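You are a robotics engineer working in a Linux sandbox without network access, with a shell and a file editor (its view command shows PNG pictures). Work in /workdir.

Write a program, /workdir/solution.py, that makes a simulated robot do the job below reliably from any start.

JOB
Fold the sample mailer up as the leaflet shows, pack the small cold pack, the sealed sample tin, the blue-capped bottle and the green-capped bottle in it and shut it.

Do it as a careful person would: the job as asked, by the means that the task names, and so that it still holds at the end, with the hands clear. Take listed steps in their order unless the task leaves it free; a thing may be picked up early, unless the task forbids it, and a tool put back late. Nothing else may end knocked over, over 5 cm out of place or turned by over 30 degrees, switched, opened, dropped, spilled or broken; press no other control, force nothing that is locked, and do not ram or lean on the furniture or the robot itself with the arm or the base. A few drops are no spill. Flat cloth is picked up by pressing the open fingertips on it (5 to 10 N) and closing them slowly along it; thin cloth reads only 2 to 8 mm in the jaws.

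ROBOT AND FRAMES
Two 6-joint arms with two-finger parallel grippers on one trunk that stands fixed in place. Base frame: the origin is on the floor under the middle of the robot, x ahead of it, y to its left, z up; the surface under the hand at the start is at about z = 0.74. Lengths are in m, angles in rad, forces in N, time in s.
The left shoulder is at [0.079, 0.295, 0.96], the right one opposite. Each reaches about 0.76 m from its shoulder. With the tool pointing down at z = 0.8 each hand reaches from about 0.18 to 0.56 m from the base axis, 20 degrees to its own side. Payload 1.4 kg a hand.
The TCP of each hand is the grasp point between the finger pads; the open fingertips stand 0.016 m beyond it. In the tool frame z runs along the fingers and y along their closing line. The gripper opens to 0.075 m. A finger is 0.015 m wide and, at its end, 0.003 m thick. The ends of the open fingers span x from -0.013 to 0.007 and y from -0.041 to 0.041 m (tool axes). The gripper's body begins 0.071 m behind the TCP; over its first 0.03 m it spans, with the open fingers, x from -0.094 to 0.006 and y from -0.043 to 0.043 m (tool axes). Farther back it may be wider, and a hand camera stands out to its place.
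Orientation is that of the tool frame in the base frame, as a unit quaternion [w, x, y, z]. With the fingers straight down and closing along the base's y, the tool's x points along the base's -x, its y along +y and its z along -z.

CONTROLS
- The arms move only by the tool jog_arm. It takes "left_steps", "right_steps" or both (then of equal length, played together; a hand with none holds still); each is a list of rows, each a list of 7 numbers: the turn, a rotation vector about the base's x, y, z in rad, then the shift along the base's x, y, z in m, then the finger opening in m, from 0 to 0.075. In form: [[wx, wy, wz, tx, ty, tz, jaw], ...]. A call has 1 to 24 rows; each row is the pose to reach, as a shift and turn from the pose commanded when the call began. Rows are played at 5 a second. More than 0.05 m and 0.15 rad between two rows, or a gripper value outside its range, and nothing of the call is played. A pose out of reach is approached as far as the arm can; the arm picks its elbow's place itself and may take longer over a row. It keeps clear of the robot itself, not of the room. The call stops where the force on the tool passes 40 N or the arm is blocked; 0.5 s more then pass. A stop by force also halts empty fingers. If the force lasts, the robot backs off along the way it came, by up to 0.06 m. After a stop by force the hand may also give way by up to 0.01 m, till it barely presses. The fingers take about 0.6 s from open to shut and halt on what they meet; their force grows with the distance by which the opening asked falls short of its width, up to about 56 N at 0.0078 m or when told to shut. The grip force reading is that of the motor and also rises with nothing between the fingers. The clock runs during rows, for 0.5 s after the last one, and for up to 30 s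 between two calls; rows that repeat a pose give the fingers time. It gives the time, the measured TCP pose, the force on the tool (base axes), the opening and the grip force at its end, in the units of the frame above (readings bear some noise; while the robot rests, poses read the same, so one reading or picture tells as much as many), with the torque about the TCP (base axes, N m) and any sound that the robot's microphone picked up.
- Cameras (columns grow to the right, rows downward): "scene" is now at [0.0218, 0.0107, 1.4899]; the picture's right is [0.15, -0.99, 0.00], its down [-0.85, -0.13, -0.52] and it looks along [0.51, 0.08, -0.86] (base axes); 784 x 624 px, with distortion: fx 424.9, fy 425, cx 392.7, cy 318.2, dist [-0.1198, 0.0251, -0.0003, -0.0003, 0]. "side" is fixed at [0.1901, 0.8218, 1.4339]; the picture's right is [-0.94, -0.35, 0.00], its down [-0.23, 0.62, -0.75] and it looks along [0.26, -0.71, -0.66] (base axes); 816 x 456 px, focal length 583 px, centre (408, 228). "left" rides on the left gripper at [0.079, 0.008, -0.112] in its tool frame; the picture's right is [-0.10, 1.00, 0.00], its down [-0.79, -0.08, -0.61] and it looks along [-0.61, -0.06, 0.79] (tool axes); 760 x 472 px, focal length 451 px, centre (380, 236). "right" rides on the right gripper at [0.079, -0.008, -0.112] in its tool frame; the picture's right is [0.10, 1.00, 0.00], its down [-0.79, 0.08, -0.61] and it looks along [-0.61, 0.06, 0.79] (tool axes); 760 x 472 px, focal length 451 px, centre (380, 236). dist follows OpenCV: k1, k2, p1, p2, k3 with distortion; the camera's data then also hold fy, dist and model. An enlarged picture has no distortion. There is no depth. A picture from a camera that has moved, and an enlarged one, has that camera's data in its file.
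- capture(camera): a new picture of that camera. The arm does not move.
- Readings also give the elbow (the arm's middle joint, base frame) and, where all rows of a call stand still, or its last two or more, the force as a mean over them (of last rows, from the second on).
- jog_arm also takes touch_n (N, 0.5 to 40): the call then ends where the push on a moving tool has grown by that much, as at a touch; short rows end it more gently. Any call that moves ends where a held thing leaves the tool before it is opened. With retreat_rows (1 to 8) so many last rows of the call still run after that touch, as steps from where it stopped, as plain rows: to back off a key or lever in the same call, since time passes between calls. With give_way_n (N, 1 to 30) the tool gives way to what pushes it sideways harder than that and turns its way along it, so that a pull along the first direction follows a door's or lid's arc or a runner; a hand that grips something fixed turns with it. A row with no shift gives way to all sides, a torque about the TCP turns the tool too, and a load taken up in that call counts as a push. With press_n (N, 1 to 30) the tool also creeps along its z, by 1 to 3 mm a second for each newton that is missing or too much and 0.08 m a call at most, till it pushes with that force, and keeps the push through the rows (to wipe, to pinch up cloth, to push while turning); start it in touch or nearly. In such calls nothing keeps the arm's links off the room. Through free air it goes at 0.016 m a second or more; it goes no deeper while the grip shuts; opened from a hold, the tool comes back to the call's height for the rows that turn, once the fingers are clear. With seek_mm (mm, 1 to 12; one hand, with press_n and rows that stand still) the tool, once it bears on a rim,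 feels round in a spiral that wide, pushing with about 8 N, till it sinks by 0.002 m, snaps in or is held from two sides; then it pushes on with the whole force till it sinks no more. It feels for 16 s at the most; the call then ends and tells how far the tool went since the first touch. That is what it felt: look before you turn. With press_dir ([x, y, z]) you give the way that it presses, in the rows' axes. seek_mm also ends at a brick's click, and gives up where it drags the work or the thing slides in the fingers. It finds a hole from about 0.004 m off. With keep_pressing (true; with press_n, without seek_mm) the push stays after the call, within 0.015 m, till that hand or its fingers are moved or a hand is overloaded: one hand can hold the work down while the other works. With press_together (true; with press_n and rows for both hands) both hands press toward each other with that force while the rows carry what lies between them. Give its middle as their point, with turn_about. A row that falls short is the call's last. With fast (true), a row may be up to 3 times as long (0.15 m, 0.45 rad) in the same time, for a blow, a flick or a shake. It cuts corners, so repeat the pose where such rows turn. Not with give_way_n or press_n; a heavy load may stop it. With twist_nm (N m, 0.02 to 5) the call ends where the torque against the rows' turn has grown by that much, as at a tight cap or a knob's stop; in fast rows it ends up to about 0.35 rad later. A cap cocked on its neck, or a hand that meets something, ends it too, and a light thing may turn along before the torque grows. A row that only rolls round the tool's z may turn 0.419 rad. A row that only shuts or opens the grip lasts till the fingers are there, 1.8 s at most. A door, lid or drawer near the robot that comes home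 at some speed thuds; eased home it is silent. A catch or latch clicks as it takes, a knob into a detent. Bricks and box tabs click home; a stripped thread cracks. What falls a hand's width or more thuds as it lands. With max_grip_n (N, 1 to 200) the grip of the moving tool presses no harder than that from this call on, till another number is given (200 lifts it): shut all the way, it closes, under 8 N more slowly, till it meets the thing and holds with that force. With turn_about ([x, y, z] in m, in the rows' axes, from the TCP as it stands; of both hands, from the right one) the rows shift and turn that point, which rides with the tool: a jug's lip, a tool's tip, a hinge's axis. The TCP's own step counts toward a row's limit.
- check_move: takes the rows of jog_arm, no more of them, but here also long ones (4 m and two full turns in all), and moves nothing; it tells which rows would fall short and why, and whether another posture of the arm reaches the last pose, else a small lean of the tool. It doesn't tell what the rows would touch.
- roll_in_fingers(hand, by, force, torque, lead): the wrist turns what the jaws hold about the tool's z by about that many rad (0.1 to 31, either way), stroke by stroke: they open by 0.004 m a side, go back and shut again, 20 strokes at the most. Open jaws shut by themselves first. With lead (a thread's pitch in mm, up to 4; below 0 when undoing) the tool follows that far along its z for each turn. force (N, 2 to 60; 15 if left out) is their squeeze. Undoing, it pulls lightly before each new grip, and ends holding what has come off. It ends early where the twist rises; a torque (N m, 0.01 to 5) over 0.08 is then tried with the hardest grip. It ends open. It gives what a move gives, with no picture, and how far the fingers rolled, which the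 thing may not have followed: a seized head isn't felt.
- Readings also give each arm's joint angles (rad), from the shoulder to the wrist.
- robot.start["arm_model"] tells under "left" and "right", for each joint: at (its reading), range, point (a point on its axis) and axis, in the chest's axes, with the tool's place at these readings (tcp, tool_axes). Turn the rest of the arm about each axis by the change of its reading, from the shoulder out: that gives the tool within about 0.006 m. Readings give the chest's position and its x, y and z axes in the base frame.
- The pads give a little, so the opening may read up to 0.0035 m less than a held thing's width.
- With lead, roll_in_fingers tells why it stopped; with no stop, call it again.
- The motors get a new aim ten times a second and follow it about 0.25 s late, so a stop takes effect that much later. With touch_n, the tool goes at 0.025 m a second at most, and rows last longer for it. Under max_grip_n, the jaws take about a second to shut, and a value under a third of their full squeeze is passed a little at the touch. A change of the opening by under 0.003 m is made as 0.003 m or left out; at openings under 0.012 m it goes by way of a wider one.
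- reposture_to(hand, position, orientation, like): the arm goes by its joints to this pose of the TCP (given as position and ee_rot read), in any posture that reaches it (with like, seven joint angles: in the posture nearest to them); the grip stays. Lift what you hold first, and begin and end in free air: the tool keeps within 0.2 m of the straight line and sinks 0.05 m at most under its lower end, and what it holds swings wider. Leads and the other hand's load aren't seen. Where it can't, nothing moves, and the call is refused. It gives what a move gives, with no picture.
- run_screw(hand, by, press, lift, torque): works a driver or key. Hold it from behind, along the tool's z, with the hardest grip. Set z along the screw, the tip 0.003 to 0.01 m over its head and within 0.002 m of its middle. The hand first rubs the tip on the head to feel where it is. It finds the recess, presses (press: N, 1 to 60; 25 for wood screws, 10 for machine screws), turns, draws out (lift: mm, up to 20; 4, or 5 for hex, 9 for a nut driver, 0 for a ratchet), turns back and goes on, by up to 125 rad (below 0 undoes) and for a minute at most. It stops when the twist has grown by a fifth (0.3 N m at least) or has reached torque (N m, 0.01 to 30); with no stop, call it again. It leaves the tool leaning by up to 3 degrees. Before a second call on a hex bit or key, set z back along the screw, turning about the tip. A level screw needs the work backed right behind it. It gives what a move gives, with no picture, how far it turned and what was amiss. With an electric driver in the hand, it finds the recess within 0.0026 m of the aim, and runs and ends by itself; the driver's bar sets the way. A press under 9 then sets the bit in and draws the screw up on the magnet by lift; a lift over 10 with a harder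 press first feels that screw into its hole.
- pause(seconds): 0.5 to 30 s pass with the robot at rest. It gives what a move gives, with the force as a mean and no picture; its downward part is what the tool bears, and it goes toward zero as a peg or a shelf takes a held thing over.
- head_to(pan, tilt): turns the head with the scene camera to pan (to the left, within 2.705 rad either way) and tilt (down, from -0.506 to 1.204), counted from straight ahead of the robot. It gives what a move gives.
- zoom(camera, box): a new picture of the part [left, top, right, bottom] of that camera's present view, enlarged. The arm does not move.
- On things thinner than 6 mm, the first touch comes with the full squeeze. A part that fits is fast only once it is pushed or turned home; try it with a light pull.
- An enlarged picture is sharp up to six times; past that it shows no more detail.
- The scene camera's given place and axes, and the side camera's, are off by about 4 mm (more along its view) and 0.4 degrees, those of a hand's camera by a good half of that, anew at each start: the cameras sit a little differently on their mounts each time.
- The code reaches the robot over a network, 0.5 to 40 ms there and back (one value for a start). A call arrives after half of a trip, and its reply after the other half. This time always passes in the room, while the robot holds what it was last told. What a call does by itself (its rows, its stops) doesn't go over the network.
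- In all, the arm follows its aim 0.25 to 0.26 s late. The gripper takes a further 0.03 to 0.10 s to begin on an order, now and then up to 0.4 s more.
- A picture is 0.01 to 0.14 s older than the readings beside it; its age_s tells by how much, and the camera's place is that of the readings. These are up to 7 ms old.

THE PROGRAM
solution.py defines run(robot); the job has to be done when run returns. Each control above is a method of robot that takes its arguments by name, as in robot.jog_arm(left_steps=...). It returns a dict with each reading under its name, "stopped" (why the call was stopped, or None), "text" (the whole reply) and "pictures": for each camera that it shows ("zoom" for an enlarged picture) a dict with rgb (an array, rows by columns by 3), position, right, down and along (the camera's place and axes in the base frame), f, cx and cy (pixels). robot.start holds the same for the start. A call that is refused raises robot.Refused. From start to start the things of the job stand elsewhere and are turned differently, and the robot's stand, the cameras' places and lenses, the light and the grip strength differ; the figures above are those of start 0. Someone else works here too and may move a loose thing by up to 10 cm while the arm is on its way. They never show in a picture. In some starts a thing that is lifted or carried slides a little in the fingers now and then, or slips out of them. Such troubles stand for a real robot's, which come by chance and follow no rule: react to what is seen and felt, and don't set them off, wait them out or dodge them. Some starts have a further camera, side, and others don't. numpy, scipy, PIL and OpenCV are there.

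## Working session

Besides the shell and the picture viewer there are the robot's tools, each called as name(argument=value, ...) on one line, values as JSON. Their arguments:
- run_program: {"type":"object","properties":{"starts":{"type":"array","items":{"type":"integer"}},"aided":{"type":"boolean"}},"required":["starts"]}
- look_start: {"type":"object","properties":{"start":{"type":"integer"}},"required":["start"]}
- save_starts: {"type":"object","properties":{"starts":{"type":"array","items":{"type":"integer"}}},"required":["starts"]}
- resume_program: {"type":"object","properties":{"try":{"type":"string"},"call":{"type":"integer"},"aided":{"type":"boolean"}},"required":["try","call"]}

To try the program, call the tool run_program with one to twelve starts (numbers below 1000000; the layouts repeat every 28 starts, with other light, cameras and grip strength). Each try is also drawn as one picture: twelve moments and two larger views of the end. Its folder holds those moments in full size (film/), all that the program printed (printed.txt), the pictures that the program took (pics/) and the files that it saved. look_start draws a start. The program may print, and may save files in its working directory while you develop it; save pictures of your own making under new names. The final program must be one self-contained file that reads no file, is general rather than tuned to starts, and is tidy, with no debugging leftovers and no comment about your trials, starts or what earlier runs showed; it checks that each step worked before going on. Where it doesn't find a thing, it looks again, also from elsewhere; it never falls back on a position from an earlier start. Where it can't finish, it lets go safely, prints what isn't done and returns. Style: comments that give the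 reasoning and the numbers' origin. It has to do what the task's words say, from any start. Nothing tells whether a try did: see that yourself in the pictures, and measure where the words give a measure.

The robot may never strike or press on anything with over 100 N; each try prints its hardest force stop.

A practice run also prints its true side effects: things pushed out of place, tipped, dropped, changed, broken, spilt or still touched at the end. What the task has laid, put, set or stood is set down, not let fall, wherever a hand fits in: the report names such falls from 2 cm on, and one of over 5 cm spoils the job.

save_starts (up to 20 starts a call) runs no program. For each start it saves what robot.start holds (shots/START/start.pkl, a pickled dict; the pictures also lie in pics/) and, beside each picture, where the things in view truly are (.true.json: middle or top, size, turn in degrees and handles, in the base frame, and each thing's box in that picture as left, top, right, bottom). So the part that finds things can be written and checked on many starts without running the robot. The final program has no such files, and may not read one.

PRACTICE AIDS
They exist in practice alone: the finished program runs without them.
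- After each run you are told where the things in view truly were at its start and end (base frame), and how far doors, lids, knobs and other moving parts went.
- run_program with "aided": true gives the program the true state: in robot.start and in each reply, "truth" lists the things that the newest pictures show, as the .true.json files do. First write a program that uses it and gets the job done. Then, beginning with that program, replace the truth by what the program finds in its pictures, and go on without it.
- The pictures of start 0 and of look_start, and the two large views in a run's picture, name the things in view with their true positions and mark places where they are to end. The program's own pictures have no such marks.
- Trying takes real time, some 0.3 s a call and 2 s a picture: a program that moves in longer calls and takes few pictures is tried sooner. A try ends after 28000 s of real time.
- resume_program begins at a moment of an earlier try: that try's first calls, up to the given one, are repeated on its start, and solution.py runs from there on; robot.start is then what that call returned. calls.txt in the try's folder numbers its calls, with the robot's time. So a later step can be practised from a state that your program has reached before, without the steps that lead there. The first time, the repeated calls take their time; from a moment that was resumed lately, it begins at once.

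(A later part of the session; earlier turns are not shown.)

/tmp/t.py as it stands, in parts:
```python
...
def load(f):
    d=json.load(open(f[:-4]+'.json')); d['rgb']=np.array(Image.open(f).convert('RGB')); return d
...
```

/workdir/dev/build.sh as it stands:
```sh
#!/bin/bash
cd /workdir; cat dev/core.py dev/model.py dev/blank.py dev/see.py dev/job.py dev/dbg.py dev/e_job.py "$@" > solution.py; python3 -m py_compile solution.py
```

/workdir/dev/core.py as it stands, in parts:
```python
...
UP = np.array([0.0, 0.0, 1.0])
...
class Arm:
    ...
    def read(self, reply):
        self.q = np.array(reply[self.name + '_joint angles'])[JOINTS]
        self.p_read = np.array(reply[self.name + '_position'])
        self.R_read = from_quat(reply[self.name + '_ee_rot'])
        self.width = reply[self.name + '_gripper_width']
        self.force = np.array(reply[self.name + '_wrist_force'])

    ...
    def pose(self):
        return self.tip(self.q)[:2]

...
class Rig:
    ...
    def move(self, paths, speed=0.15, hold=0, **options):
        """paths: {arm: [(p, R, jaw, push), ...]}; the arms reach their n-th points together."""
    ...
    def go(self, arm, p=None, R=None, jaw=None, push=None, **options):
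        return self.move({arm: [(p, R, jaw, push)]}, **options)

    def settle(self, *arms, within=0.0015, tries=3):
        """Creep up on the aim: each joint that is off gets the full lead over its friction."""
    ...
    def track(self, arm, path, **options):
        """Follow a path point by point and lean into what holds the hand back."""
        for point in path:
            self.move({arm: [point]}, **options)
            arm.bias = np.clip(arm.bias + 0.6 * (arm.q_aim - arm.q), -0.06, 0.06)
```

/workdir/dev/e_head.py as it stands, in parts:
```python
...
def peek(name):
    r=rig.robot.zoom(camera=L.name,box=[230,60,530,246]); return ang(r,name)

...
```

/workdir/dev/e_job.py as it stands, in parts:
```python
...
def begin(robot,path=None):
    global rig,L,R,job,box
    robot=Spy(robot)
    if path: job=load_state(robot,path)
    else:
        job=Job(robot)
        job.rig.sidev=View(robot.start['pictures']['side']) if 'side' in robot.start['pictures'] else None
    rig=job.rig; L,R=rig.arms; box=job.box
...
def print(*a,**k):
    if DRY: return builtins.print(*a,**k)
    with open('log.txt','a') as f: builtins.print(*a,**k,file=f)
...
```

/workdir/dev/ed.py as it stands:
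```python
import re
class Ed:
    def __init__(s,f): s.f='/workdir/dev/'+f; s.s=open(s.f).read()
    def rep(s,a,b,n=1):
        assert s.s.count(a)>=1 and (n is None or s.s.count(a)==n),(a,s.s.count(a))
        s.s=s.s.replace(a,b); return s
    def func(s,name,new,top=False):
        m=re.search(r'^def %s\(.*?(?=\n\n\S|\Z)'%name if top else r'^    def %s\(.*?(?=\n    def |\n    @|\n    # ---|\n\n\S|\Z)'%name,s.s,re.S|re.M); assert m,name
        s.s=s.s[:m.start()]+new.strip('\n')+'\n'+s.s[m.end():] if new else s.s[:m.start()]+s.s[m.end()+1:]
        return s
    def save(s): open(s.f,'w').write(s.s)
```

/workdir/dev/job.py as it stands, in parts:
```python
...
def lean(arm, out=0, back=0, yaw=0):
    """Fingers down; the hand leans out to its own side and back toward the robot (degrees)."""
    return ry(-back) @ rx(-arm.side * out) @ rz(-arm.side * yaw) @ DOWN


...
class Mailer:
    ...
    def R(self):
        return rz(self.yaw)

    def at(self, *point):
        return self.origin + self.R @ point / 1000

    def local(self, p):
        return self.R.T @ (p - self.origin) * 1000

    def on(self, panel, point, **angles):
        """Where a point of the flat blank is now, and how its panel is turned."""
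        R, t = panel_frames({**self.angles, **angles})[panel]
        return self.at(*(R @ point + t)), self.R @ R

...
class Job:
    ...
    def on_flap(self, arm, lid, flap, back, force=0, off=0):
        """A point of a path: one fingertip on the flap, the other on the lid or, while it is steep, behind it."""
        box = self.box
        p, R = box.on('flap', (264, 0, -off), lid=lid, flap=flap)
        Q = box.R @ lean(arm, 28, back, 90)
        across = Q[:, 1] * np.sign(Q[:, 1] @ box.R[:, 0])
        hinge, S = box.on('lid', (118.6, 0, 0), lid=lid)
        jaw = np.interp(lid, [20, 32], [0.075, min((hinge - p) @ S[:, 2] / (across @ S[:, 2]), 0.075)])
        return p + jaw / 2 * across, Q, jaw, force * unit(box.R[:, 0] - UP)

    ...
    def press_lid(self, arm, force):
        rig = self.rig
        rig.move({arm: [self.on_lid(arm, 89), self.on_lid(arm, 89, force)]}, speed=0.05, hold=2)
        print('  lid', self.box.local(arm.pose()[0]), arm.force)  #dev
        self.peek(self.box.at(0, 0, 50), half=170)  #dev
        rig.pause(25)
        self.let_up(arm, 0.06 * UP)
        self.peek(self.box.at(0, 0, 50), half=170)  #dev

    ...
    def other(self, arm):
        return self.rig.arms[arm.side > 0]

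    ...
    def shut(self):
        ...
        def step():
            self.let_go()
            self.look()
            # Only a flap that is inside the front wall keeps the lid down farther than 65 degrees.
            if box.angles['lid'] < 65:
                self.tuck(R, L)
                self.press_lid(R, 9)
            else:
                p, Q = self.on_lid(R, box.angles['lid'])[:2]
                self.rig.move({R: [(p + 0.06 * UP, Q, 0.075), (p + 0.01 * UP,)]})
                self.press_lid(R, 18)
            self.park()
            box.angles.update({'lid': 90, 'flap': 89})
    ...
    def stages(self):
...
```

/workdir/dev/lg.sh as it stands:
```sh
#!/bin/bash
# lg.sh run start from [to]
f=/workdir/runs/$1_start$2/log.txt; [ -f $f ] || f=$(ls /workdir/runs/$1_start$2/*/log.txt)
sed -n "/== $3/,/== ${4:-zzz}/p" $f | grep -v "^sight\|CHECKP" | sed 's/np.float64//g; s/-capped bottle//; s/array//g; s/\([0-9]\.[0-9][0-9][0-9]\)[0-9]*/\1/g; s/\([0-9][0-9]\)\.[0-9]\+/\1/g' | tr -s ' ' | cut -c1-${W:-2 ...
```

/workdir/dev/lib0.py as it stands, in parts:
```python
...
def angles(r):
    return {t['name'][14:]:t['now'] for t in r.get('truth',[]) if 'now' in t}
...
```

```bash
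cd /workdir && cp dev/job.py dev/job_073.py && cp dev/core.py dev/core_073.py && python3 - <<'E'
import sys; sys.path.insert(0,'dev')
from ed import Ed
e=Ed('job.py')
e.rep("jaw = np.interp(lid, [20, 32], [0.075,","jaw = np.interp(flap, [91, 100], [0.075,")
e.func('tuck','''
    def back_up(self, arm):
        """The shut fingers stand behind the back wall, so that the mailer can't be pushed away."""
        box, s = self.box, arm.side
        self.rig.move({arm: [(box.at(85, 150 * s, 130), box.R @ lean(arm, 54, 0, 90), 0), (box.at(80, -15 * s, 48),), (box.at(68, -15 * s, 48),)]})
        self.rig.settle(arm, within=0.002)

    def tuck(self, arm, other):
        rig, box = self.rig, self.box
        lid, s = box.angles['lid'], other.side
        least = min(lid + 4, 44)
        p, Q = self.on_flap(arm, lid, min(box.angles['flap'], 55), np.interp(lid, [0, 50], [36, 18]), off=14)[:2]
        rig.go(other, box.at(-20, 200 * s, 140))
        if lid > 25:
            self.back_up(other)
        rig.move({arm: [(box.at(0, 170 * arm.side, 220), Q, 0.075), (p + box.R @ [0, 0.13 * arm.side, 0.015],), (p + 0.015 * UP,), (p,)]})
        rig.track(arm, [self.on_flap(arm, max(a, least), flap, np.interp(max(a, least), [0, 32], [32, 20]), force)
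                        for a, flap, force in ((0, 76, 1), (15, 86, 2), (24, 94, 2.5), (32, 100, 3))], speed=0.06)
        print('  tuck', box.local(arm.pose()[0]), box.local(arm.aim[0]), arm.width)  #dev
        self.peek(box.at(0, 0, 90), half=200)  #dev
        if lid <= 25:
            self.back_up(other)
        for a, flap, back in ((40, 108, 25), (46, 113, 29), (50, 114, 32), (56, 114, 36), (62, 112, 40)):
            rig.track(arm, [self.on_flap(arm, max(a, least), flap, back, 4)], speed=0.05)
            self.peek(box.at(0, 0, 70), half=170)  #dev
        for a, back, jaw in ((68, 32, 0.041), (73, 22, 0.044), (78, 12, 0.05)):
            rig.track(arm, [self.on_lid(arm, a, 4, back, jaw)], speed=0.05)
            self.peek(box.at(0, 0, 70), half=170)  #dev
        arm.bias[:] = 0
        rig.move({arm: [self.on_lid(arm, 84, 4)], other: [(box.at(85, -15 * s, 55),), (box.at(90, 150 * s, 130),)]}, speed=0.08)
''')
e.func('on_lid','''
    def on_lid(self, arm, lid, force, back=10, jaw=0.06):
        """A point of a path: the open hand's farther fingertip on the lid."""
        box = self.box
        Q = box.R @ lean(arm, 28, back, 90)
        across = Q[:, 1] * np.sign(Q[:, 1] @ box.R[:, 0])
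        return box.on('lid', (192, 0, 0), lid=lid)[0] - jaw / 2 * across, Q, jaw, -force * UP
''')
e.rep("[self.on_lid(arm, 89), self.on_lid(arm, 89, force)]","[self.on_lid(arm, 89, 4), self.on_lid(arm, 89, force)]")
e.rep("""                p, Q = self.on_lid(R, box.angles['lid'])[:2]
                self.rig.move({R: [(p + 0.06 * UP, Q, 0.075), (p + 0.01 * UP,)]})""","""                p, Q, jaw, _ = self.on_lid(R, box.angles['lid'], 0)
                self.rig.move({R: [(p + 0.06 * UP, Q, jaw), (p + 0.012 * UP,)]})""")
e.save()
E
grep -n "CHECKPOINT right_wing" runs/073_start28/log.txt; awk '$0 ~ /113[01]/' runs/073_start28/calls.txt | head; tail -5 runs/073_start28/log.txt; ls runs/073_start28 | head -80 | tr '\n' ' '
```

```text
303:CHECKPOINT right_wing time 1123.8
649 1130.8 s jog_arm
650 1130.8 s zoom
   truth  [0.443, 0.025, 0.741] y4.0 t0 FW=91 LBE=90 LLW=93 LWT=89 lid=86 RFE=90 RIW=90 RLW=89 RWT=90 TF=56
   truth  [0.443, 0.025, 0.741] y4.0 t0 FW=91 LBE=90 LIW=90 LLW=93 LOW=90 LWT=89 lid=54 RLW=89 RWT=90 TF=56
LOOK t1397 [0.442 0.036] 3.8 q0.88 err [-1 11] -0.2 F=89/nan lid=90/nan | 
  frame 55 0.39 -0.04
FAILED the lid does not stay shut
calls.txt film film.png log.txt look_01.pkl look_02.pkl look_03.pkl look_04.pkl look_05.pkl look_06.pkl look_07.pkl look_08.pkl look_09.pkl look_10.pkl look_11.pkl look_12.pkl look_13.pkl look_14.pkl look_15.pkl look_16.pkl look_17.pkl look_18.pkl look_19.pkl look_20.pkl look_21.pkl look_22.pkl look_23.pkl look_24.pkl look_25.pkl look_26.pkl look_27.pkl look_28.pkl look_29.pkl look_30.pkl look_31.pkl look_32.pkl look_33.pkl look_34.pkl look_35.pkl look_36.pkl look_37.pkl look_38.pkl look_39.pkl look_40.pkl look_41.pkl look_42.pkl look_43.pkl look_44.pkl look_45.pkl look_46.pkl look_47.pkl look_48.pkl look_49.pkl pics printed.txt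 solution.py state_back_wall.pkl state_cal_left.pkl state_cal_right.pkl state_flap.pkl state_front_wall.pkl state_keep_room.pkl state_lb_ear.pkl state_left_side.pkl state_left_wing.pkl state_lf_ear.pkl state_lift_edges.pkl state_make_room.pkl state_pack0.pkl state_pack1.pkl state_pack2.pkl state_pack3.pkl state_rb_ear.pkl state_rf_ear.pkl state_right_side.pkl state_right_wing.pkl state_sides_up.pkl state_square_up.pkl state_survey.pkl state_turn_blank.pkl 
```

```bash
cd /workdir && W=170 dev/lg.sh 073 38 make_room turn_blank | head -60;  W=170 dev/lg.sh 073 38 pack1 pack2 | head -60
```

```text
== make_room
 items [(0.91, (0.85)), (0.92, (0.95)), (0.66, (0.53)), (0.67, (0.43))]
 grasp blue 61 62 22 0
 grasp cold pack 1 1 30 0
 grasp green -66 114 22 0
 found green [-4.125 24. 0. ] 130 0.362
 grasp green -50 130 22 0
 grasp green -50 130 22 0
 found green [ 6. -25 0. ] 109 0.784
 grasp green -70 110 22 0
 grasp green -70 110 22 0
 found green [-3. 24 0. ] 139 0.327
 grasp green -40 140 22 0
 grasp green -40 140 22 0
 found green [ 3. -24 0. ] 109 0.685
 grasp green -71 110 22 0
RETREAT
LOOK t94 [0.435 0.032] 6.5 q0.95 err [ 6 -1] -0.5 | 
 items [(0.91, (0.85)), (0.93, (0.96)), (0.66, (0.52)), (0.67, (0.43))]
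 grasp blue 61 62 22 0
 grasp cold pack 1 1 30 0
 grasp green -65 115 22 0
 found green [ 7.125 44 0. ] 198 0.833
 grasp green 18 198 22 0
 grasp green 18 198 22 0
 not seen -0.116
RETREAT
LOOK t112 [0.435 0.032] 6.5 q0.92 err [ 6 -1] -0.5 | 
 items [(0.91, (0.85)), (0.92, (0.96)), (0.66, (0.51)), (0.67, (0.43))]
 grasp blue 62 62 22 0
 grasp cold pack 1 1 30 0
 grasp green -68 112 22 0
 found green [57. 60. 0.] 24 0.925
 grasp green 24 24 22 0
 grasp green 24 24 22 0
 not seen 0.0
RETREAT
LOOK t132 [0.435 0.032] 6.5 q0.92 err [ 6 -1] -0.5 | 
 items [(0.91, (0.85)), (0.92, (0.95)), (0.66, (0.52)), (0.67, (0.43))]
 grasp blue 62 62 22 0
 grasp cold pack 1 1 30 0
 grasp green -68 112 22 0
 found green [56 57 0. ] 21 0.889
 grasp green 22 22 22 0
 grasp green 22 22 22 0
 found green [55 24. 0. ] 90 0.195
 grasp green 91 91 22 -8.0
 grasp green 91 91 22 -8.0
 found green [-3.75 22 0. ] 63 0.340
 grasp green 64 64 30 0
 grasp green 64 64 30 0
 found green [ 2.625 -9. 0. ] 63 0.503
 grasp green 64 64 30 0
 picked 0.025 [ 3.086 -0.318 -0.169]
aside green [0.6 0.32 0.749] 0.007
LOOK t178 [0.435 0.032] 6.5 q0.95 err [ 6 -1] -0.5 | 
 items [(0.91, (0.86)), (0.92, (0.95)), (0.67, (0.55)), (0.66, (0.45))]
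 grasp blue 0 0 22 0
 grasp cold pack 1 2 30 0
 grasp green -68 112 22 0
== pack1
 packed? tin 0.03
 packed? tin 0.03
 items [(0.93, (0.95))]
 grasp tin 1 0 22 0
 not seen 0.0
RETREAT
LOOK t1030 [ 0.435 -0.001] -0.2 q1.00 err [ 6 -2] -0.2 F=26/nan lid=-21/nan | LWT=91 RIW=89 RWT=90
 packed? tin 0.03
 items [(0.93, (0.95))]
 grasp tin 1 0 22 0
 not seen 0.0
RETREAT
LOOK t1043 [ 0.435 -0.001] -0.2 q1.00 err [ 6 -2] -0.2 F=26/nan lid=-21/nan | LWT=91 RWT=90
 packed? tin 0.03
 items [(0.93, (0.95))]
 grasp tin 1 0 22 0
 not seen 0.051
RETREAT
LOOK t1057 [ 0.435 -0.001] -0.2 q1.00 err [ 6 -2] -0.2 F=26/nan lid=-21/nan | LWT=91 RIW=89 RWT=90
 packed? tin 0.03
 items [(0.93, (0.95))]
 grasp tin 1 0 22 0
 not seen 0.0
RETREAT
LOOK t1070 [ 0.435 -0.001] -0.2 q0.99 err [ 6 -2] -0.2 F=26/nan lid=-21/nan | LWT=91 RIW=89 RWT=90
 packed? tin 0.03
 items [(0.93, (0.95))]
 grasp tin 1 0 22 0
 not seen 0.0
RETREAT
LOOK t1084 [ 0.435 -0.001] -0.2 q1.00 err [ 6 -2] -0.2 F=26/nan lid=-21/nan | LWT=91 RIW=89 RWT=90
 packed? tin 0.03
 items [(0.94, (0.95))]
 grasp tin 1 0 22 0
 found tin [3. 0.75 0. ] 0.0 0.622
 grasp tin 1 0 22 0
 picked 0.048 [ 0.053 -0.238 -0.681]
 lowered [ 1.422 -3.412 50] [ 2. -0. 51] 0.048 [1. 1.5 0.3]
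 placed [ 8.537 1.302 31] 0.048 [ 0.3 -0.1 0.7]
LOOK t1119 [ 0.435 -0.001] -0.2 q1.00 err [ 6 -2] -0.2 F=26/nan lid=-21/nan | LWT=91 RIW=89 RWT=90
 packed? tin 1.06
== pack2
```

```bash
cd /workdir && ls runs/073_start38/pics | grep -v zoom | grep png | tr '\n' ' '; cat dev/mont.py dev/offj.py; sed -n 640,650p runs/073_start28/calls.txt
```

```text
000_left.png 000_right.png 000_scene.png 000_side.png 003_scene.png 010_left.png 013_left.png 017_left.png 020_left.png 024_left.png 028_left.png 032_left.png 038_right.png 041_right.png 045_right.png 048_right.png 052_right.png 056_right.png 060_right.png 067_left.png 070_left.png 074_left.png 077_left.png 089_left.png 093_left.png 104_left.png 108_left.png 118_left.png 122_left.png 125_left.png 129_left.png 151_left.png 154_left.png 157_left.png 161_left.png 178_right.png 188_right.png 598_right.png 628_right.png 638_right.png 648_right.png 658_right.png 669_right.png 679_right.png 706_left.png 736_left.png import sys
from PIL import Image, ImageDraw
# usage: mont.py cols width files...
cols=int(sys.argv[1]); w=int(sys.argv[2]); fs=sys.argv[3:]
ims=[Image.open(f).convert('RGB') for f in fs]
ims=[i.resize((w,int(i.size[1]*w/i.size[0])),Image.LANCZOS) for i in ims]
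rows=[ims[k:k+cols] for k in range(0,len(ims),cols)]
H=sum(max(i.size[1] for i in r) for r in rows)
W=Image.new('RGB',(cols*w,H)); y=0; k=0
for r in rows:
    for c,i in enumerate(r):
        W.paste(i,(c*w,y)); ImageDraw.Draw(W).text((c*w+3,y+3),fs[k].split('/')[-1][:-4],fill=(255,255,0)); k+=1
    y+=max(i.size[1] for i in r)
W.save('/tmp/m.png')
import numpy as np, pickle
exec(open('/workdir/solution.py').read().split('import pickle, os')[0]); exec(open('/workdir/dev/geo.py').read())
np.set_printoptions(precision=2,suppress=True,linewidth=200)
class RB: start=pickle.load(open('/workdir/shots/0/start.pkl','rb'))
job=Job(RB); L,R=job.rig.arms; box=job.box; box.origin=np.array([0.43,0,0.74])
def chk(tag,a,p,Q,jaw=0,*_,below=8,**ang):
    q,m=min((a.solve(p,Q,np.array(q0)) for q0 in (a.q_aim,[0.7*a.side,0.7,1.7,0.3,1.57,0],)),key=lambda x:x[1]); a.q_aim=q
    S=arm_spheres(a,q,jaw); c=clearance(S,box.origin,box.R,{**box.angles,**ang},below)
    print(tag,box.local(p).round(),f'miss{m*1000:.0f}' if m>0.001 else '',{k.replace('left ','L').replace('right ','R'):v for k,v in c.items()}); return S
640 1111.7 s zoom
641 1116.8 s jog_arm
642 1116.9 s zoom
643 1120.6 s jog_arm
644 1120.6 s zoom
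645 1123.8 s jog_arm
646 1123.8 s zoom
647 1124.2 s zoom
648 1127.2 s jog_arm
649 1130.8 s jog_arm
650 1130.8 s zoom
```

```bash
cd /workdir/runs/073_start38/pics && python3 ../../../dev/mont.py 3 520 067_left.png 070_left.png 089_left.png 628_right.png 648_right.png 679_right.png; grep -n "not seen\|found\|picked\|items" ../../073_start{30,31,33,36,37}/log.txt | grep -B2 -A1 "not seen" | cut -c1-170
```

```text
../../073_start30/log.txt:265:  picked 0.0256 [-1.382  -0.298  -2.3878]
../../073_start31/log.txt:41:  items [(0.89, np.float64(0.84)), (0.95, np.float64(0.97)), (0.7, np.float64(0.69)), (0.66, np.float64(0.6))]
../../073_start31/log.txt:44:  not seen -0.05219928165474611
../../073_start31/log.txt:47:  items [(0.89, np.float64(0.84)), (0.95, np.float64(0.97)), (0.66, np.float64(0.71)), (0.66, np.float64(0.6))]
```

View /tmp/m.png

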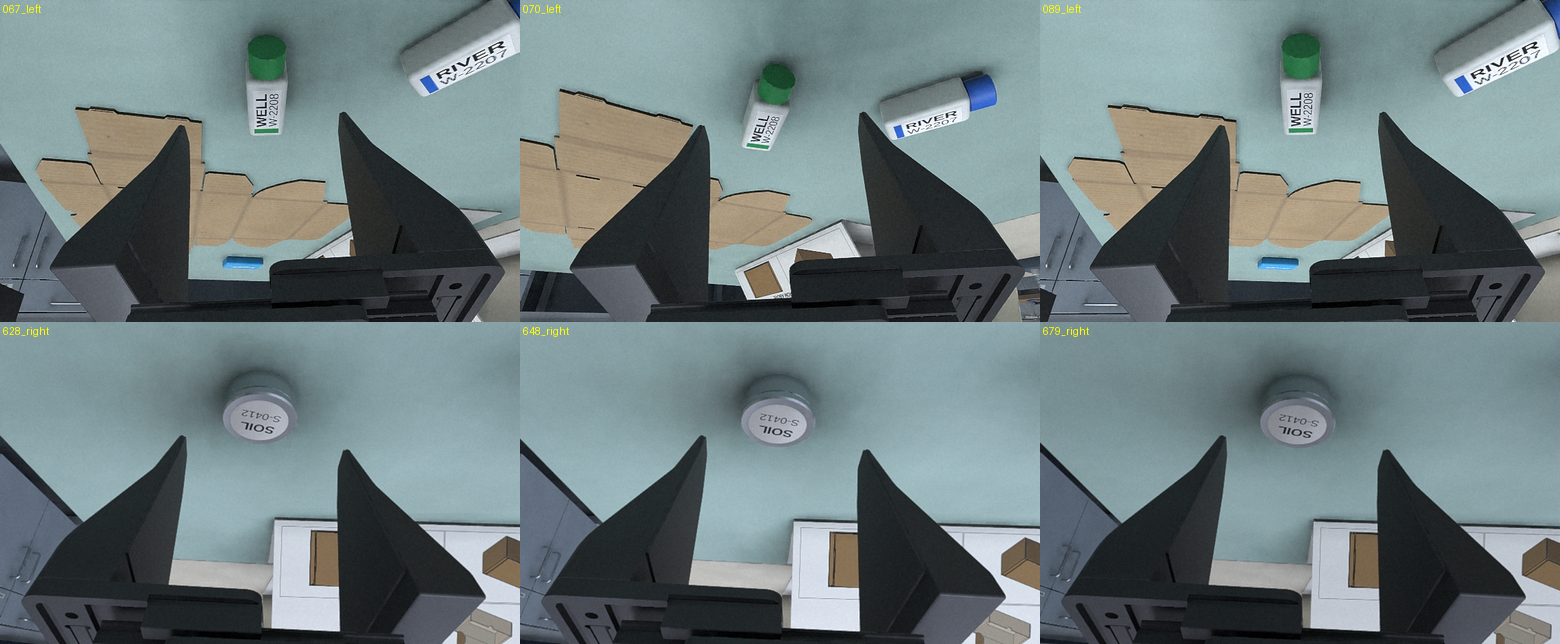

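```bash
cd /workdir && cat > /tmp/ref.py <<'E'
import numpy as np, cv2, glob, sys
from PIL import Image
np.set_printoptions(precision=3,suppress=True,linewidth=200)
def old(f):
    green = f[..., 1] - np.maximum(f[..., 0], f[..., 2])
    return np.median(f[green >= min(0.6 * np.percentile(green, 96), green.max())], 0)
def new(f):
    f=f[::3,::3].reshape(-1,3)
    hue=np.log(f[:,::2]/f[:,1:2])
    ok=(f[:,1]>0.45*np.percentile(f[:,1],90))&(2*hue[:,0]+hue[:,1]<-0.12)&(hue[:,1]-hue[:,0]<0.4)
    m=np.median(hue[ok],0)
    for r in (0.1,0.06,0.04):
        near=ok&(np.linalg.norm(hue-m,axis=1)<r); m=np.median(hue[near],0)
    return np.median(f[near],0)
h=lambda c:np.r_[np.log(c[::2]/c[1]),c[1]]
for d in sorted(glob.glob('runs/073_start*')):
    for cam in ('zoom','left','right'):
        fs=sorted(glob.glob(d+'/pics/*_'+cam+'.png'))
        if cam=='zoom':
            import pickle
            ims=[pickle.load(open(p,'rb'))['pic']['rgb'] for p in sorted(glob.glob(d+'/look_*.pkl'))[::3]]
        else: ims=[np.array(Image.open(p).convert('RGB')) for p in fs]
        F=[cv2.GaussianBlur(i.astype(np.float32),(0,0),0.8)+3 for i in ims]
        O=np.array([h(old(f)) for f in F]); N=np.array([h(new(f)) for f in F])
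        print(d[-2:],cam[0],len(F),'old',np.median(O,0),np.abs(O-np.median(O,0)).max(0)[:2],'new',np.median(N,0),np.abs(N-np.median(N,0)).max(0)[:2])
E
python3 /tmp/ref.py
```

```text
28 z 17 old [ -0.182  -0.064 127.861] [0.005 0.003] new [ -0.182  -0.063 127.165] [0.005 0.004]
28 l 11 old [ -0.168  -0.057 144.891] [0.012 0.006] new [ -0.17   -0.056 144.31 ] [0.01  0.006]
28 r 11 old [ -0.176  -0.063 136.858] [0.01  0.011] new [ -0.178  -0.063 136.493] [0.016 0.008]
30 z 17 old [ -0.124  -0.075 121.562] [0.004 0.002] new [ -0.125  -0.075 121.316] [0.005 0.003]
30 l 13 old [ -0.122  -0.083 145.421] [0.007 0.007] new [ -0.122  -0.083 145.337] [0.006 0.007]
30 r 11 old [ -0.115  -0.068 148.268] [0.022 0.01 ] new [ -0.115  -0.068 147.24 ] [0.021 0.011]
31 z 18 old [ -0.098  -0.081 131.698] [0.004 0.003] new [ -0.098  -0.081 131.551] [0.004 0.002]
31 l 12 old [ -0.21   -0.03  148.081] [0.033 0.021] new [ -0.212  -0.027 140.357] [0.114 0.05 ]
31 r 13 old [ -0.12   -0.081 141.946] [0.014 0.008] new [ -0.121  -0.081 141.689] [0.018 0.01 ]
32 z 16 old [ -0.149  -0.053 145.702] [0.003 0.006] new [ -0.149  -0.052 145.44 ] [0.005 0.007]
32 l 12 old [ -0.168  -0.075 143.985] [0.013 0.009] new [ -0.17   -0.075 143.661] [0.013 0.008]
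32 r 12 old [ -0.106  -0.093 159.427] [0.012 0.011] new [ -0.108  -0.093 158.427] [0.013 0.01 ]
33 z 15 old [ -0.13   -0.084 132.153] [0.008 0.003] new [ -0.13   -0.084 131.238] [0.009 0.002]
33 l 11 old [ -0.096  -0.102 132.047] [0.007 0.005] new [ -0.096  -0.102 131.448] [0.006 0.005]
33 r 12 old [ -0.099  -0.096 131.976] [0.016 0.013] new [ -0.099  -0.096 129.428] [0.016 0.013]
34 z 17 old [ -0.222  -0.021 131.719] [0.002 0.003] new [ -0.22   -0.015 130.868] [0.006 0.003]
34 l 12 old [ -0.193  -0.047 160.592] [0.033 0.004] new [ -0.195  -0.046 157.567] [0.059 0.11 ]
34 r 11 old [ -0.199  -0.021 136.064] [0.016 0.006] new [ -0.198  -0.016 132.092] [0.076 0.078]
36 z 16 old [ -0.077  -0.119 138.156] [0.005 0.007] new [ -0.078  -0.119 137.953] [0.005 0.008]
36 l 10 old [ -0.041  -0.125 146.374] [0.004 0.005] new [ -0.04   -0.125 146.032] [0.003 0.005]
36 r 14 old [ -0.102  -0.113 151.351] [0.005 0.005] new [ -0.102  -0.113 151.152] [0.005 0.005]
37 z 18 old [ -0.111  -0.099 162.672] [0.005 0.008] new [ -0.111  -0.099 162.616] [0.005 0.008]
37 l 12 old [ -0.101  -0.098 159.395] [0.006 0.003] new [ -0.1    -0.098 159.797] [0.006 0.003]
37 r 13 old [ -0.104  -0.094 166.544] [0.01  0.006] new [ -0.104  -0.094 165.897] [0.011 0.007]
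38 z 20 old [ -0.155  -0.026 148.775] [0.004 0.003] new [ -0.155  -0.025 148.25 ] [0.005 0.002]
38 l 26 old [ -0.161  -0.044 122.981] [0.374 0.222] new [ -0.165   0.008 166.878] [0.006 0.006]
38 r 17 old [-0.05  -0.01  43.282] [0.061 0.063] new [ -0.173   0.03  161.115] [0.014 0.014]
39 z 17 old [ -0.142  -0.071 148.686] [0.005 0.005] new [ -0.142  -0.071 148.506] [0.006 0.007]
39 l 12 old [ -0.157  -0.076 138.187] [0.008 0.011] new [ -0.158  -0.075 138.894] [0.059 0.11 ]
39 r 11 old [ -0.128  -0.08  145.989] [0.013 0.007] new [ -0.129  -0.079 145.803] [0.012 0.007]
40 z 17 old [ -0.141  -0.092 141.626] [0.002 0.003] new [ -0.141  -0.091 141.489] [0.003 0.004]
40 l 12 old [ -0.148  -0.097 149.753] [0.01  0.009] new [ -0.149  -0.096 149.759] [0.01  0.009]
40 r 11 old [ -0.129  -0.099 129.727] [0.009 0.01 ] new [ -0.13   -0.099 129.458] [0.01 0.01]
41 z 15 old [ -0.131  -0.093 146.442] [0.006 0.006] new [ -0.132  -0.093 146.408] [0.006 0.007]
41 l 13 old [ -0.051  -0.129 161.555] [0.007 0.009] new [ -0.05   -0.129 161.433] [0.007 0.01 ]
41 r 11 old [ -0.124  -0.086 162.876] [0.01  0.007] new [ -0.124  -0.086 162.657] [0.01  0.008]
```

```bash
cd /workdir && cat > /tmp/ref.py <<'E'
import numpy as np, cv2, glob, sys
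from PIL import Image
np.set_printoptions(precision=3,suppress=True,linewidth=200)
def new(f):
    f=f[::3,::3].reshape(-1,3)
    red,blue=np.log(f[:,::2]/f[:,1:2]).T
    near=(f[:,1]>0.45*np.percentile(f[:,1],90))&(red+blue<-0.09)
    counts,r,b=np.histogram2d(red[near],blue[near],32,[(-0.31,0.01),(-0.21,0.11)])
    i,j=np.unravel_index(cv2.GaussianBlur(counts,(0,0),1.5).argmax(),counts.shape)
    near&=np.hypot(red-r[i]-0.005,blue-b[j]-0.005)<0.045
    return np.median(f[near],0)
h=lambda c:np.r_[np.log(c[::2]/c[1]),c[1]]
A=[]
for d in sorted(glob.glob('runs/07[03]_start*'))+sorted(glob.glob('shots/*')):
    for cam in ('zoom','left','right','scene'):
        fs=sorted(glob.glob(d+'/pics/*_'+cam+'.png'))
        if not fs: continue
        if cam=='zoom':
            import pickle
            ims=[pickle.load(open(p,'rb'))['pic']['rgb'] for p in sorted(glob.glob(d+'/look_*.pkl'))[::5]]
        else: ims=[np.array(Image.open(p).convert('RGB')) for p in fs]
        if not ims: continue
        F=[cv2.GaussianBlur(i.astype(np.float32),(0,0),0.8)+3 for i in ims]
        N=np.array([h(new(f)) for f in F]); m=np.median(N,0); dev=np.abs(N-m)[:,:2].max(1)
        A.append(m)
        if dev.max()>0.022: print(d,cam,len(F),m,[(fs[k][-14:],N[k]) for k in np.nonzero(dev>0.022)[0]])
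A=np.array(A); print(len(A),A.min(0),A.max(0)); t=A[:,0]+A[:,1]; print(t.min(),t.max(),t.mean(),t.std()); t=A[:,0]-A[:,1]; print(t.min(),t.max(),t.mean(),t.std())
E
python3 /tmp/ref.py
```

```text
130 [ -0.219  -0.171 110.745] [ -0.038   0.03  202.682]
-0.27151066 -0.09944648 -0.20825848 0.03170743
-0.20621741 0.085451424 -0.05368487 0.06486025
```

```bash
cd /workdir && sed -i 's/if dev.max()>0.022: print/if m[0]+m[1]>-0.14 or dev.max()>0.022: print/' /tmp/ref.py && python3 /tmp/ref.py; sed -i 's/red+blue<-0.09/red+blue<-0.05/' /tmp/ref.py && python3 /tmp/ref.py
```

```text
shots/6 scene 1 [ -0.082  -0.017 110.745] []
130 [ -0.219  -0.171 110.745] [ -0.038   0.03  202.682]
-0.27151066 -0.09944648 -0.20825848 0.03170743
-0.20621741 0.085451424 -0.05368487 0.06486025
runs/070_start12 scene 2 [-0.029 -0.035 94.293] []
runs/070_start13 left 10 [ -0.115  -0.141 137.042] [('s/149_left.png', array([ -0.052,  -0.023, 110.926], dtype=float32))]
runs/070_start13 scene 2 [-0.039 -0.045 94.54 ] []
runs/070_start2 left 12 [ -0.183  -0.047 142.64 ] [('s/016_left.png', array([-0.126,  0.057, 92.716], dtype=float32)), ('s/020_left.png', array([ -0.038,  -0.025, 182.291], dtype=float32))]
runs/070_start2 right 11 [ -0.157  -0.074 156.452] [('/045_right.png', array([ -0.099,   0.026, 114.468], dtype=float32)), ('/048_right.png', array([ -0.012,  -0.061, 172.213], dtype=float32)), ('/056_right.png', array([ -0.09 ,   0.027, 120.97 ], dtype=float32))]
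runs/070_start4 right 12 [ -0.128  -0.106 193.109] [('/055_right.png', array([ -0.07 ,   0.006, 154.777], dtype=float32))]
runs/070_start5 left 12 [ -0.148  -0.08  152.698] [('s/020_left.png', array([ -0.006,  -0.065, 183.778], dtype=float32))]
runs/070_start5 right 13 [ -0.13   -0.109 151.614] [('/048_right.png', array([  0.004,  -0.096, 181.203], dtype=float32))]
runs/070_start5 scene 2 [ -0.086   0.014 106.145] []
runs/070_start7 left 12 [ -0.167  -0.069 129.34 ] [('s/020_left.png', array([ -0.019,  -0.054, 167.453], dtype=float32))]
runs/070_start7 right 11 [ -0.183  -0.028 149.883] [('/047_right.png', array([ -0.049,  -0.016, 205.344], dtype=float32))]
runs/070_start7 scene 2 [ -0.101   0.036 111.785] []
runs/073_start28 left 11 [ -0.17   -0.054 143.756] [('s/017_left.png', array([ -0.107,   0.031, 102.514], dtype=float32)), ('s/020_left.png', array([ -0.022,  -0.043, 178.51 ], dtype=float32))]
runs/073_start28 right 11 [ -0.178  -0.063 136.456] [('/048_right.png', array([ -0.03 ,  -0.043, 166.292], dtype=float32))]
runs/073_start28 scene 2 [-0.113  0.032 96.938] []
runs/073_start31 left 12 [ -0.211  -0.026 148.114] [('s/017_left.png', array([-0.153,  0.081, 87.363], dtype=float32)), ('s/020_left.png', array([ -0.062,  -0.002, 203.738], dtype=float32))]
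runs/073_start32 left 12 [ -0.17   -0.074 143.545] [('s/017_left.png', array([-0.108,  0.024, 89.946], dtype=float32))]
runs/073_start34 scene 2 [-0.162  0.093 98.715] []
runs/073_start36 right 14 [ -0.102  -0.113 151.052] [('/056_right.png', array([-0.045, -0.022, 99.84 ], dtype=float32))]
runs/073_start36 scene 2 [ -0.05   -0.076 116.988] [('/000_scene.png', array([-0.024, -0.036, 90.895], dtype=float32)), ('/003_scene.png', array([ -0.077,  -0.116, 143.081], dtype=float32))]
runs/073_start39 left 12 [ -0.158  -0.075 138.731] [('s/020_left.png', array([ -0.01 ,  -0.059, 174.32 ], dtype=float32))]
runs/073_start39 right 11 [ -0.129  -0.079 145.656] [('/048_right.png', array([  0.003,  -0.065, 185.734], dtype=float32))]
runs/073_start40 left 12 [ -0.147  -0.095 154.312] [('s/017_left.png', array([ -0.005,  -0.092, 161.518], dtype=float32)), ('s/020_left.png', array([  0.002,  -0.079, 200.251], dtype=float32)), ('s/032_left.png', array([ -0.006,  -0.076, 188.317], dtype=float32))]
runs/073_start41 scene 2 [ -0.076   0.01  111.406] []
shots/0 scene 1 [-0.074  0.004 88.51 ] []
shots/10 scene 1 [ -0.053  -0.039 115.645] []
shots/11 scene 1 [-0.068  0.005 85.958] []
shots/12 scene 1 [-0.031 -0.031 95.615] []
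shots/13 scene 1 [-0.04  -0.042 96.104] []
shots/5 scene 1 [ -0.087   0.016 107.995] []
shots/6 scene 1 [ -0.081  -0.013 115.651] []
shots/7 scene 1 [ -0.101   0.036 112.484] []
130 [-0.219 -0.171 85.958] [ -0.029   0.093 202.682]
-0.27151066 -0.061568 -0.19026211 0.051627655
-0.2548209 0.085451424 -0.057357486 0.06534305
```

```bash
cd /workdir && python3 - <<'E'
s=open('/tmp/ref.py').read()
a=s.index('def new'); b=s.index('h=lambda')
s=s[:a]+'''def new(f):
    red,green,blue=f.transpose(2,0,1)
    tint=(2*green-red-blue)*(np.abs(red/green-0.87)<0.16)
    return np.median(f[tint >= min(0.7 * np.percentile(tint, 96), tint.max())], 0)
'''+s[b:]
open('/tmp/ref.py','w').write(s)
E
python3 /tmp/ref.py
```

```text
runs/073_start30 right 11 [ -0.115  -0.068 148.387] [('/045_right.png', array([ -0.09 ,  -0.061, 156.999], dtype=float32))]
130 [ -0.219  -0.171 121.098] [ -0.039   0.03  204.12 ]
-0.27112198 -0.14046937 -0.20886482 0.030250214
-0.2048249 0.085509464 -0.052722864 0.06484554
```

```bash
cd /workdir && python3 - <<'E'
import sys; sys.path.insert(0,'dev')
from ed import Ed
Ed('see.py').rep("""        green = f[..., 1] - np.maximum(f[..., 0], f[..., 2])
        tone = np.log(f / np.median(f[green >= min(0.6 * np.percentile(green, 96), green.max())], 0))
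""","""        red, green, blue = f.transpose(2, 0, 1)
        tint = (2 * green - red - blue) * (np.abs(red / green - 0.88) < 0.16)
        tone = np.log(f / np.median(f[tint >= min(0.7 * np.percentile(tint, 96), tint.max())], 0))
""").save()
E
for k in "30 keep_room lift_edges" "31 make_room turn_blank" "33 make_room turn_blank" "33 pack1 pack2" "36 pack0 pack1" "37 make_room turn_blank"; do set -- $k; echo "### $k"; W=150 dev/lg.sh 073 $1 $2 $3 | grep -v "grasp\|CHECK" | grep -B7 -A3 RETREAT; done
```

```text
### 30 keep_room lift_edges
== keep_room
 items [(0.93, (0.87)), (0.92, (0.96)), (0.67, (0.64)), (0.64, (0.53))]
 found blue [ 2.625 -0. 0. ] 4.5 0.827
 picked 0.05 [-1.473 8.138 -3.525]
RETREAT
LOOK t213 [ 0.398 -0.009] 91 q0.99 err [ 9 -2] -0.4 | 
 items [(0.93, (0.87)), (0.92, (0.96)), (0.67, (0.62)), (0.64, (0.53))]
== lift_edges
### 31 make_room turn_blank
== make_room
 items [(0.89, (0.84)), (0.95, (0.97)), (0.7, (0.69)), (0.66, (0.6))]
 not seen -0.052
RETREAT
LOOK t82 [0.409 0.077] 2.4 q0.95 err [-5 -1] -0.6 | 
 items [(0.89, (0.84)), (0.95, (0.97)), (0.66, (0.71)), (0.66, (0.6))]
 found cold pack [ 1.125 -3. 0. ] 111 0.907
 picked 0.049 [-0.176 -0.481 -0.956]
 reply: stopped in row 2 (right hand): the held thing left the tool; the commanded pose is now the measured one
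 stopped: [(([0.05, 0.85, 1.33, 0.87, 1.91, 1.22]), ([ 0.1, -0.3, -0.5]))]
RETREAT
LOOK t110 [0.409 0.077] 2.4 q0.95 err [-5 -1] -0.6 | 
 items [(0.89, (0.85)), (0.95, (0.97)), (0.67, (0.7)), (0.67, (0.61))]
 found cold pack [ 1.125 -3.375 0. ] 114 0.904
### 33 make_room turn_blank
== make_room
 items [(0.88, (0.88)), (0.95, (0.98)), (0.71, (0.56)), (0.67, (0.61))]
 found tin [-1.5 -0.375 0. ] 0.0 0.902
 picked 0.0 [-0.100 1.522 -0.621]
RETREAT
LOOK t95 [ 0.465 -0.079] -1.4 q0.96 err [-6 5] -0.4 | 
 items [(0.88, (0.88)), (0.94, (0.97)), (0.71, (0.57)), (0.67, (0.62))]
 found blue [-3. 0.375 0. ] 354 0.724
### 33 pack1 pack2
 packed? tin 0.01
 packed? tin 0.01
 items [(0.94, (0.97))]
 found tin [-1.125 0. 0. ] 0.0 0.883
 picked 0.048 [ 4.870 -1.028 3.241 ]
 reply: stopped in row 5 (right hand): the held thing left the tool; the commanded pose is now the measured one
 stopped: [(([-0.05, 0.55, 1.86, 0.41, 1.59, 0.04]), ([-0.7, -0.2, -1.2]))]
RETREAT
LOOK t891 [ 0.437 -0. ] 1.0 q0.99 err [-6 4] -0.0 F=26/nan lid=-21/nan | LWT=90 RWT=90
 packed? tin 0.01
 items [(0.95, (0.97))]
### 36 pack0 pack1
== pack0
 packed? cold pack 0.0
 packed? cold pack 0.0
 items [(0.92, (0.87))]
 found cold pack [0.375 0. 0. ] -1.5 0.906
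 picked 0.000 [-0.852 -1.257 -1.204]
RETREAT
LOOK t880 [ 0.458 -0.003] 0.5 q0.98 err [-6 -5] -0.5 F=25/nan lid=-21/nan | LWT=91 RWT=90
 packed? cold pack 0.0
 items [(0.92, (0.86))]
### 37 make_room turn_blank
LOOK t160 [0.36 0.052] 31 q0.96 err [-2 2] 0.7 | 
 items [(0.91, (0.87)), (0.95, (0.97)), (0.67, (0.65)), (0.68, (0.53))]
 found tin [3.375 2.25 0. ] 0.0 0.978
 picked 0.048 [ 2.509 0.308 -0.615]
aside tin [ 0.59 -0.4 0.748] 0.005
 reply: stopped in row 5 (right hand): the held thing left the tool; the commanded pose is now the measured one
 stopped: [(([0.09, 1.01, 1.06, 0.74, 1.55, 0. ]), ([-1.6, -0.6, -0.9]))]
RETREAT
LOOK t189 [0.36 0.052] 31 q0.96 err [-2 2] 0.7 | 
 items [(0.9, (0.86)), (0.95, (0.97)), (0.67, (0.66)), (0.68, (0.54))]
 found tin [3. 1.5 0. ] 0.0 0.976
```

```bash
cd /workdir && for k in "31 right_side sides_up" "33 lf_ear left_side" "41 lift_edges back_wall"; do set -- $k; echo "### $k"; W=210 dev/lg.sh 073 $1 $2 $3 | grep -v "grasp\|CHECK" | grep -B8 -A2 RETREAT; done
cat > dev/x2.py <<'E'
@guard
def run(robot):
    begin(robot,'/workdir/runs/073_start28/state_right_wing.pkl')
    stages('shut')
E
dev/build.sh dev/x2.py
```

```text
### 31 right_side sides_up
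 roll [ 27 -83 29] [ 28. -84 29] 0.044 [ 0. -0.1 2.5]
 truth [0.432, -0.001, 0.742] y0.0 t0 FW=89 LFE=90 LIW=89 LOW=90 LWT=90 RBE=89 RFE=89 RIW=43 ROW=89 RWT=98
 roll [ 31 -90 25] [ 28. -91. 22.] 0.030 [-0.6 0.9 3.5]
 truth [0.432, -0.001, 0.742] y0.0 t0 FW=89 LFE=90 LIW=89 LOW=90 LWT=90 RBE=89 RFE=89 RIW=58 ROW=89 RWT=98
 reply: stopped in row 2 (right hand): the held thing left the tool; the commanded pose is now the measured one
 stopped: [(([ 0.56, 0.61, 2.12, -0.27, 1.94, 0.41]), ([ 0. , -0.1, -1. ]))]
 reply: stopped in row 2 (left hand): the force on the tool passed its limit at 40 N (the readings are from after the stop); the commanded pose is now the measured one
 stopped: [(([ 0.56, 0.61, 2.12, -0.27, 1.95, 0.4 ]), ([-0.1, -0.3, 1.7]))]
RETREAT
LOOK t886 [ 0.429 -0.002] -0.3 q0.99 err [-5 -1] -0.3 F=25/nan BW=88/nan lid=-21/nan ROW=89/90 RWT=10/77 RIW=0/102 | LWT=90
 pinch 0.002
### 33 lf_ear left_side
== lf_ear
LOOK t604 [ 0.431 -0. ] 0.4 q0.93 err [-6 4] 0.4 F=21/nan BW=81/80 lid=-22/-21 LFE=-48/-43 | FW=88
 reply: stopped in row 14 (left hand): the force on the tool passed its limit at 40 N (the readings are from after the stop); the commanded pose is now the measured one
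 stopped: [(([ 0.3 , 0.22, 2.7 , -0.37, 0.92, -1.11]), ([-1.2, 0.6, -1.7]))]
RETREAT
LOOK t633 [ 0.433 -0. ] 0.1 q0.94 err [-6 4] 0.1 F=21/nan BW=81/nan lid=-22/nan LFE=-40/-35 | 
 pinch 0.002
### 41 lift_edges back_wall
== lift_edges
 span 0.069 reply: stopped in row 9 (right hand): the force on the tool passed its limit at 40 N (the readings are from after the stop); the commanded pose is now the measured one
 stopped: [(([0.71, 1.24, 0.81, 1.46, 2.14, 0.84]), ([3.3, 2.7, 0.3]))]
RETREAT
 miss right 0.02 [-0.38 -0.15 1.91 0.82 1.35 -0.29]
LOOK t202 [ 0.379 -0.01 ] 85 q0.97 err [ 3 -2] 0.3 FW=15/11 | 
```

resume_program(try="073_start28", call=646, aided=true)

```text
start 28: the program ran to its end; ended at 1203 s after 45 calls; force stops 0; side effects: none; picture: runs/074_start28/film.png
truly, at the start (base frame, m): sample mailer middle [0.434, 0.024, 0.741], turned -102.0 degrees; small cold pack middle [0.553, -0.292, 0.749], turned -42.0 degrees; sample mailer inside top [0.438, 0.023, 0.743], turned -102.0 degrees; sealed sample tin middle [0.346, -0.294, 0.751], turned 144.0 degrees; blue-capped bottle middle [0.389, 0.423, 0.753], turned -12.0 degrees; green-capped bottle middle [0.626, 0.329, 0.753], turned -111.0 degrees; sample mailer right front ear middle [0.324, -0.079, 0.741], turned to -0.0 degrees (shut 90.0, open 0.0); sample mailer right outer wall middle [0.405, -0.109, 0.741], turned to -0.0 degrees (shut 90.0, open 0.0); sample mailer right wall top middle [0.397, -0.144, 0.741], turned to 0.0 degrees (shut 90.0, open 0.0); sample mailer right inner wall middle [0.39, -0.179, 0.741], turned to 0.0 degrees (shut 90.0, open 0.0); sample mailer front wall middle [0.35, 0.042, 0.741], turned to 0.0 degrees (shut 90.0, open 0.0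); sample mailer right back ear middle [0.49, -0.115, 0.741], turned to 0.0 degrees (shut 90.0, open 0.0); sample mailer back wall middle [0.518, 0.005, 0.741], turned to -0.0 degrees (shut 90.0, open 0.0); sample mailer left front ear middle [0.377, 0.163, 0.741], turned to -0.0 degrees (shut 90.0, open 0.0); sample mailer right lid wing middle [0.577, -0.126, 0.741], turned to 0.0 degrees (shut 90.0, open 0.0); sample mailer left outer wall middle [0.463, 0.157, 0.741], turned to -0.0 degrees (shut 90.0, open 0.0)
truly, at the end (base frame, m): sample mailer middle [0.423, -0.016, 0.741], turned -88.0 degrees; small cold pack middle [0.43, -0.013, 0.752], turned 2.0 degrees; sample mailer inside top [0.427, -0.016, 0.743], turned -88.0 degrees; sealed sample tin middle [0.429, -0.013, 0.772], turned 142.0 degrees; blue-capped bottle middle [0.428, -0.07, 0.756], turned 2.0 degrees; green-capped bottle middle [0.433, 0.044, 0.756], turned -178.0 degrees; sample mailer right wall top middle [0.427, -0.116, 0.807], turned to 90.2 degrees (shut 90.0, open 0.0); sample mailer right front ear middle [0.397, -0.117, 0.773], turned to 89.5 degrees (shut 90.0, open 0.0); sample mailer left wall top middle [0.42, 0.084, 0.807], turned to 89.9 degrees (shut 90.0, open 0.0); sample mailer right outer wall middle [0.427, -0.119, 0.774], turned to 89.6 degrees (shut 90.0, open 0.0); sample mailer right inner wall middle [0.427, -0.112, 0.775], turned to 89.2 degrees (shut 90.0, open 0.0); sample mailer left front ear middle [0.389, 0.083, 0.773], turned to 89.5 degrees (shut 90.0, open 0.0); sample mailer right lid wing middle [0.428, -0.108, 0.78], turned to 89.1 degrees (shut 90.0, open 0.0); sample mailer left outer wall middle [0.419, 0.088, 0.774], turned to 89.6 degrees (shut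 90.0, open 0.0)
truly, parts that move: sample mailer right front ear turns from 90 (shut) to 0 (open) degrees: -0 at the start, -74.6 to 147.2 on the way, 89.5 at the end; sample mailer right outer wall turns from 90 (shut) to 0 (open) degrees: -0 at the start, -0 to 90.4 on the way, 89.6 at the end; sample mailer right wall top turns from 90 (shut) to 0 (open) degrees: 0 at the start, 0 to 99.2 on the way, 90.2 at the end; sample mailer right inner wall turns from 90 (shut) to 0 (open) degrees: 0 at the start, -0.1 to 111.3 on the way, 89.2 at the end; sample mailer front wall turns from 90 (shut) to 0 (open) degrees: 0 at the start, 0 to 160 on the way, 89.4 at the end; sample mailer right back ear turns from 90 (shut) to 0 (open) degrees: 0 at the start, -76.6 to 148.3 on the way, 89.5 at the end; sample mailer back wall turns from 90 (shut) to 0 (open) degrees: -0 at the start, -0.1 to 160.6 on the way, 91 at the end; sample mailer left front ear turns from 90 (shut) to 0 (open) degrees: -0 at the start, -74.6 to 143.5 on the way, 89.5 at the end
DONE
```

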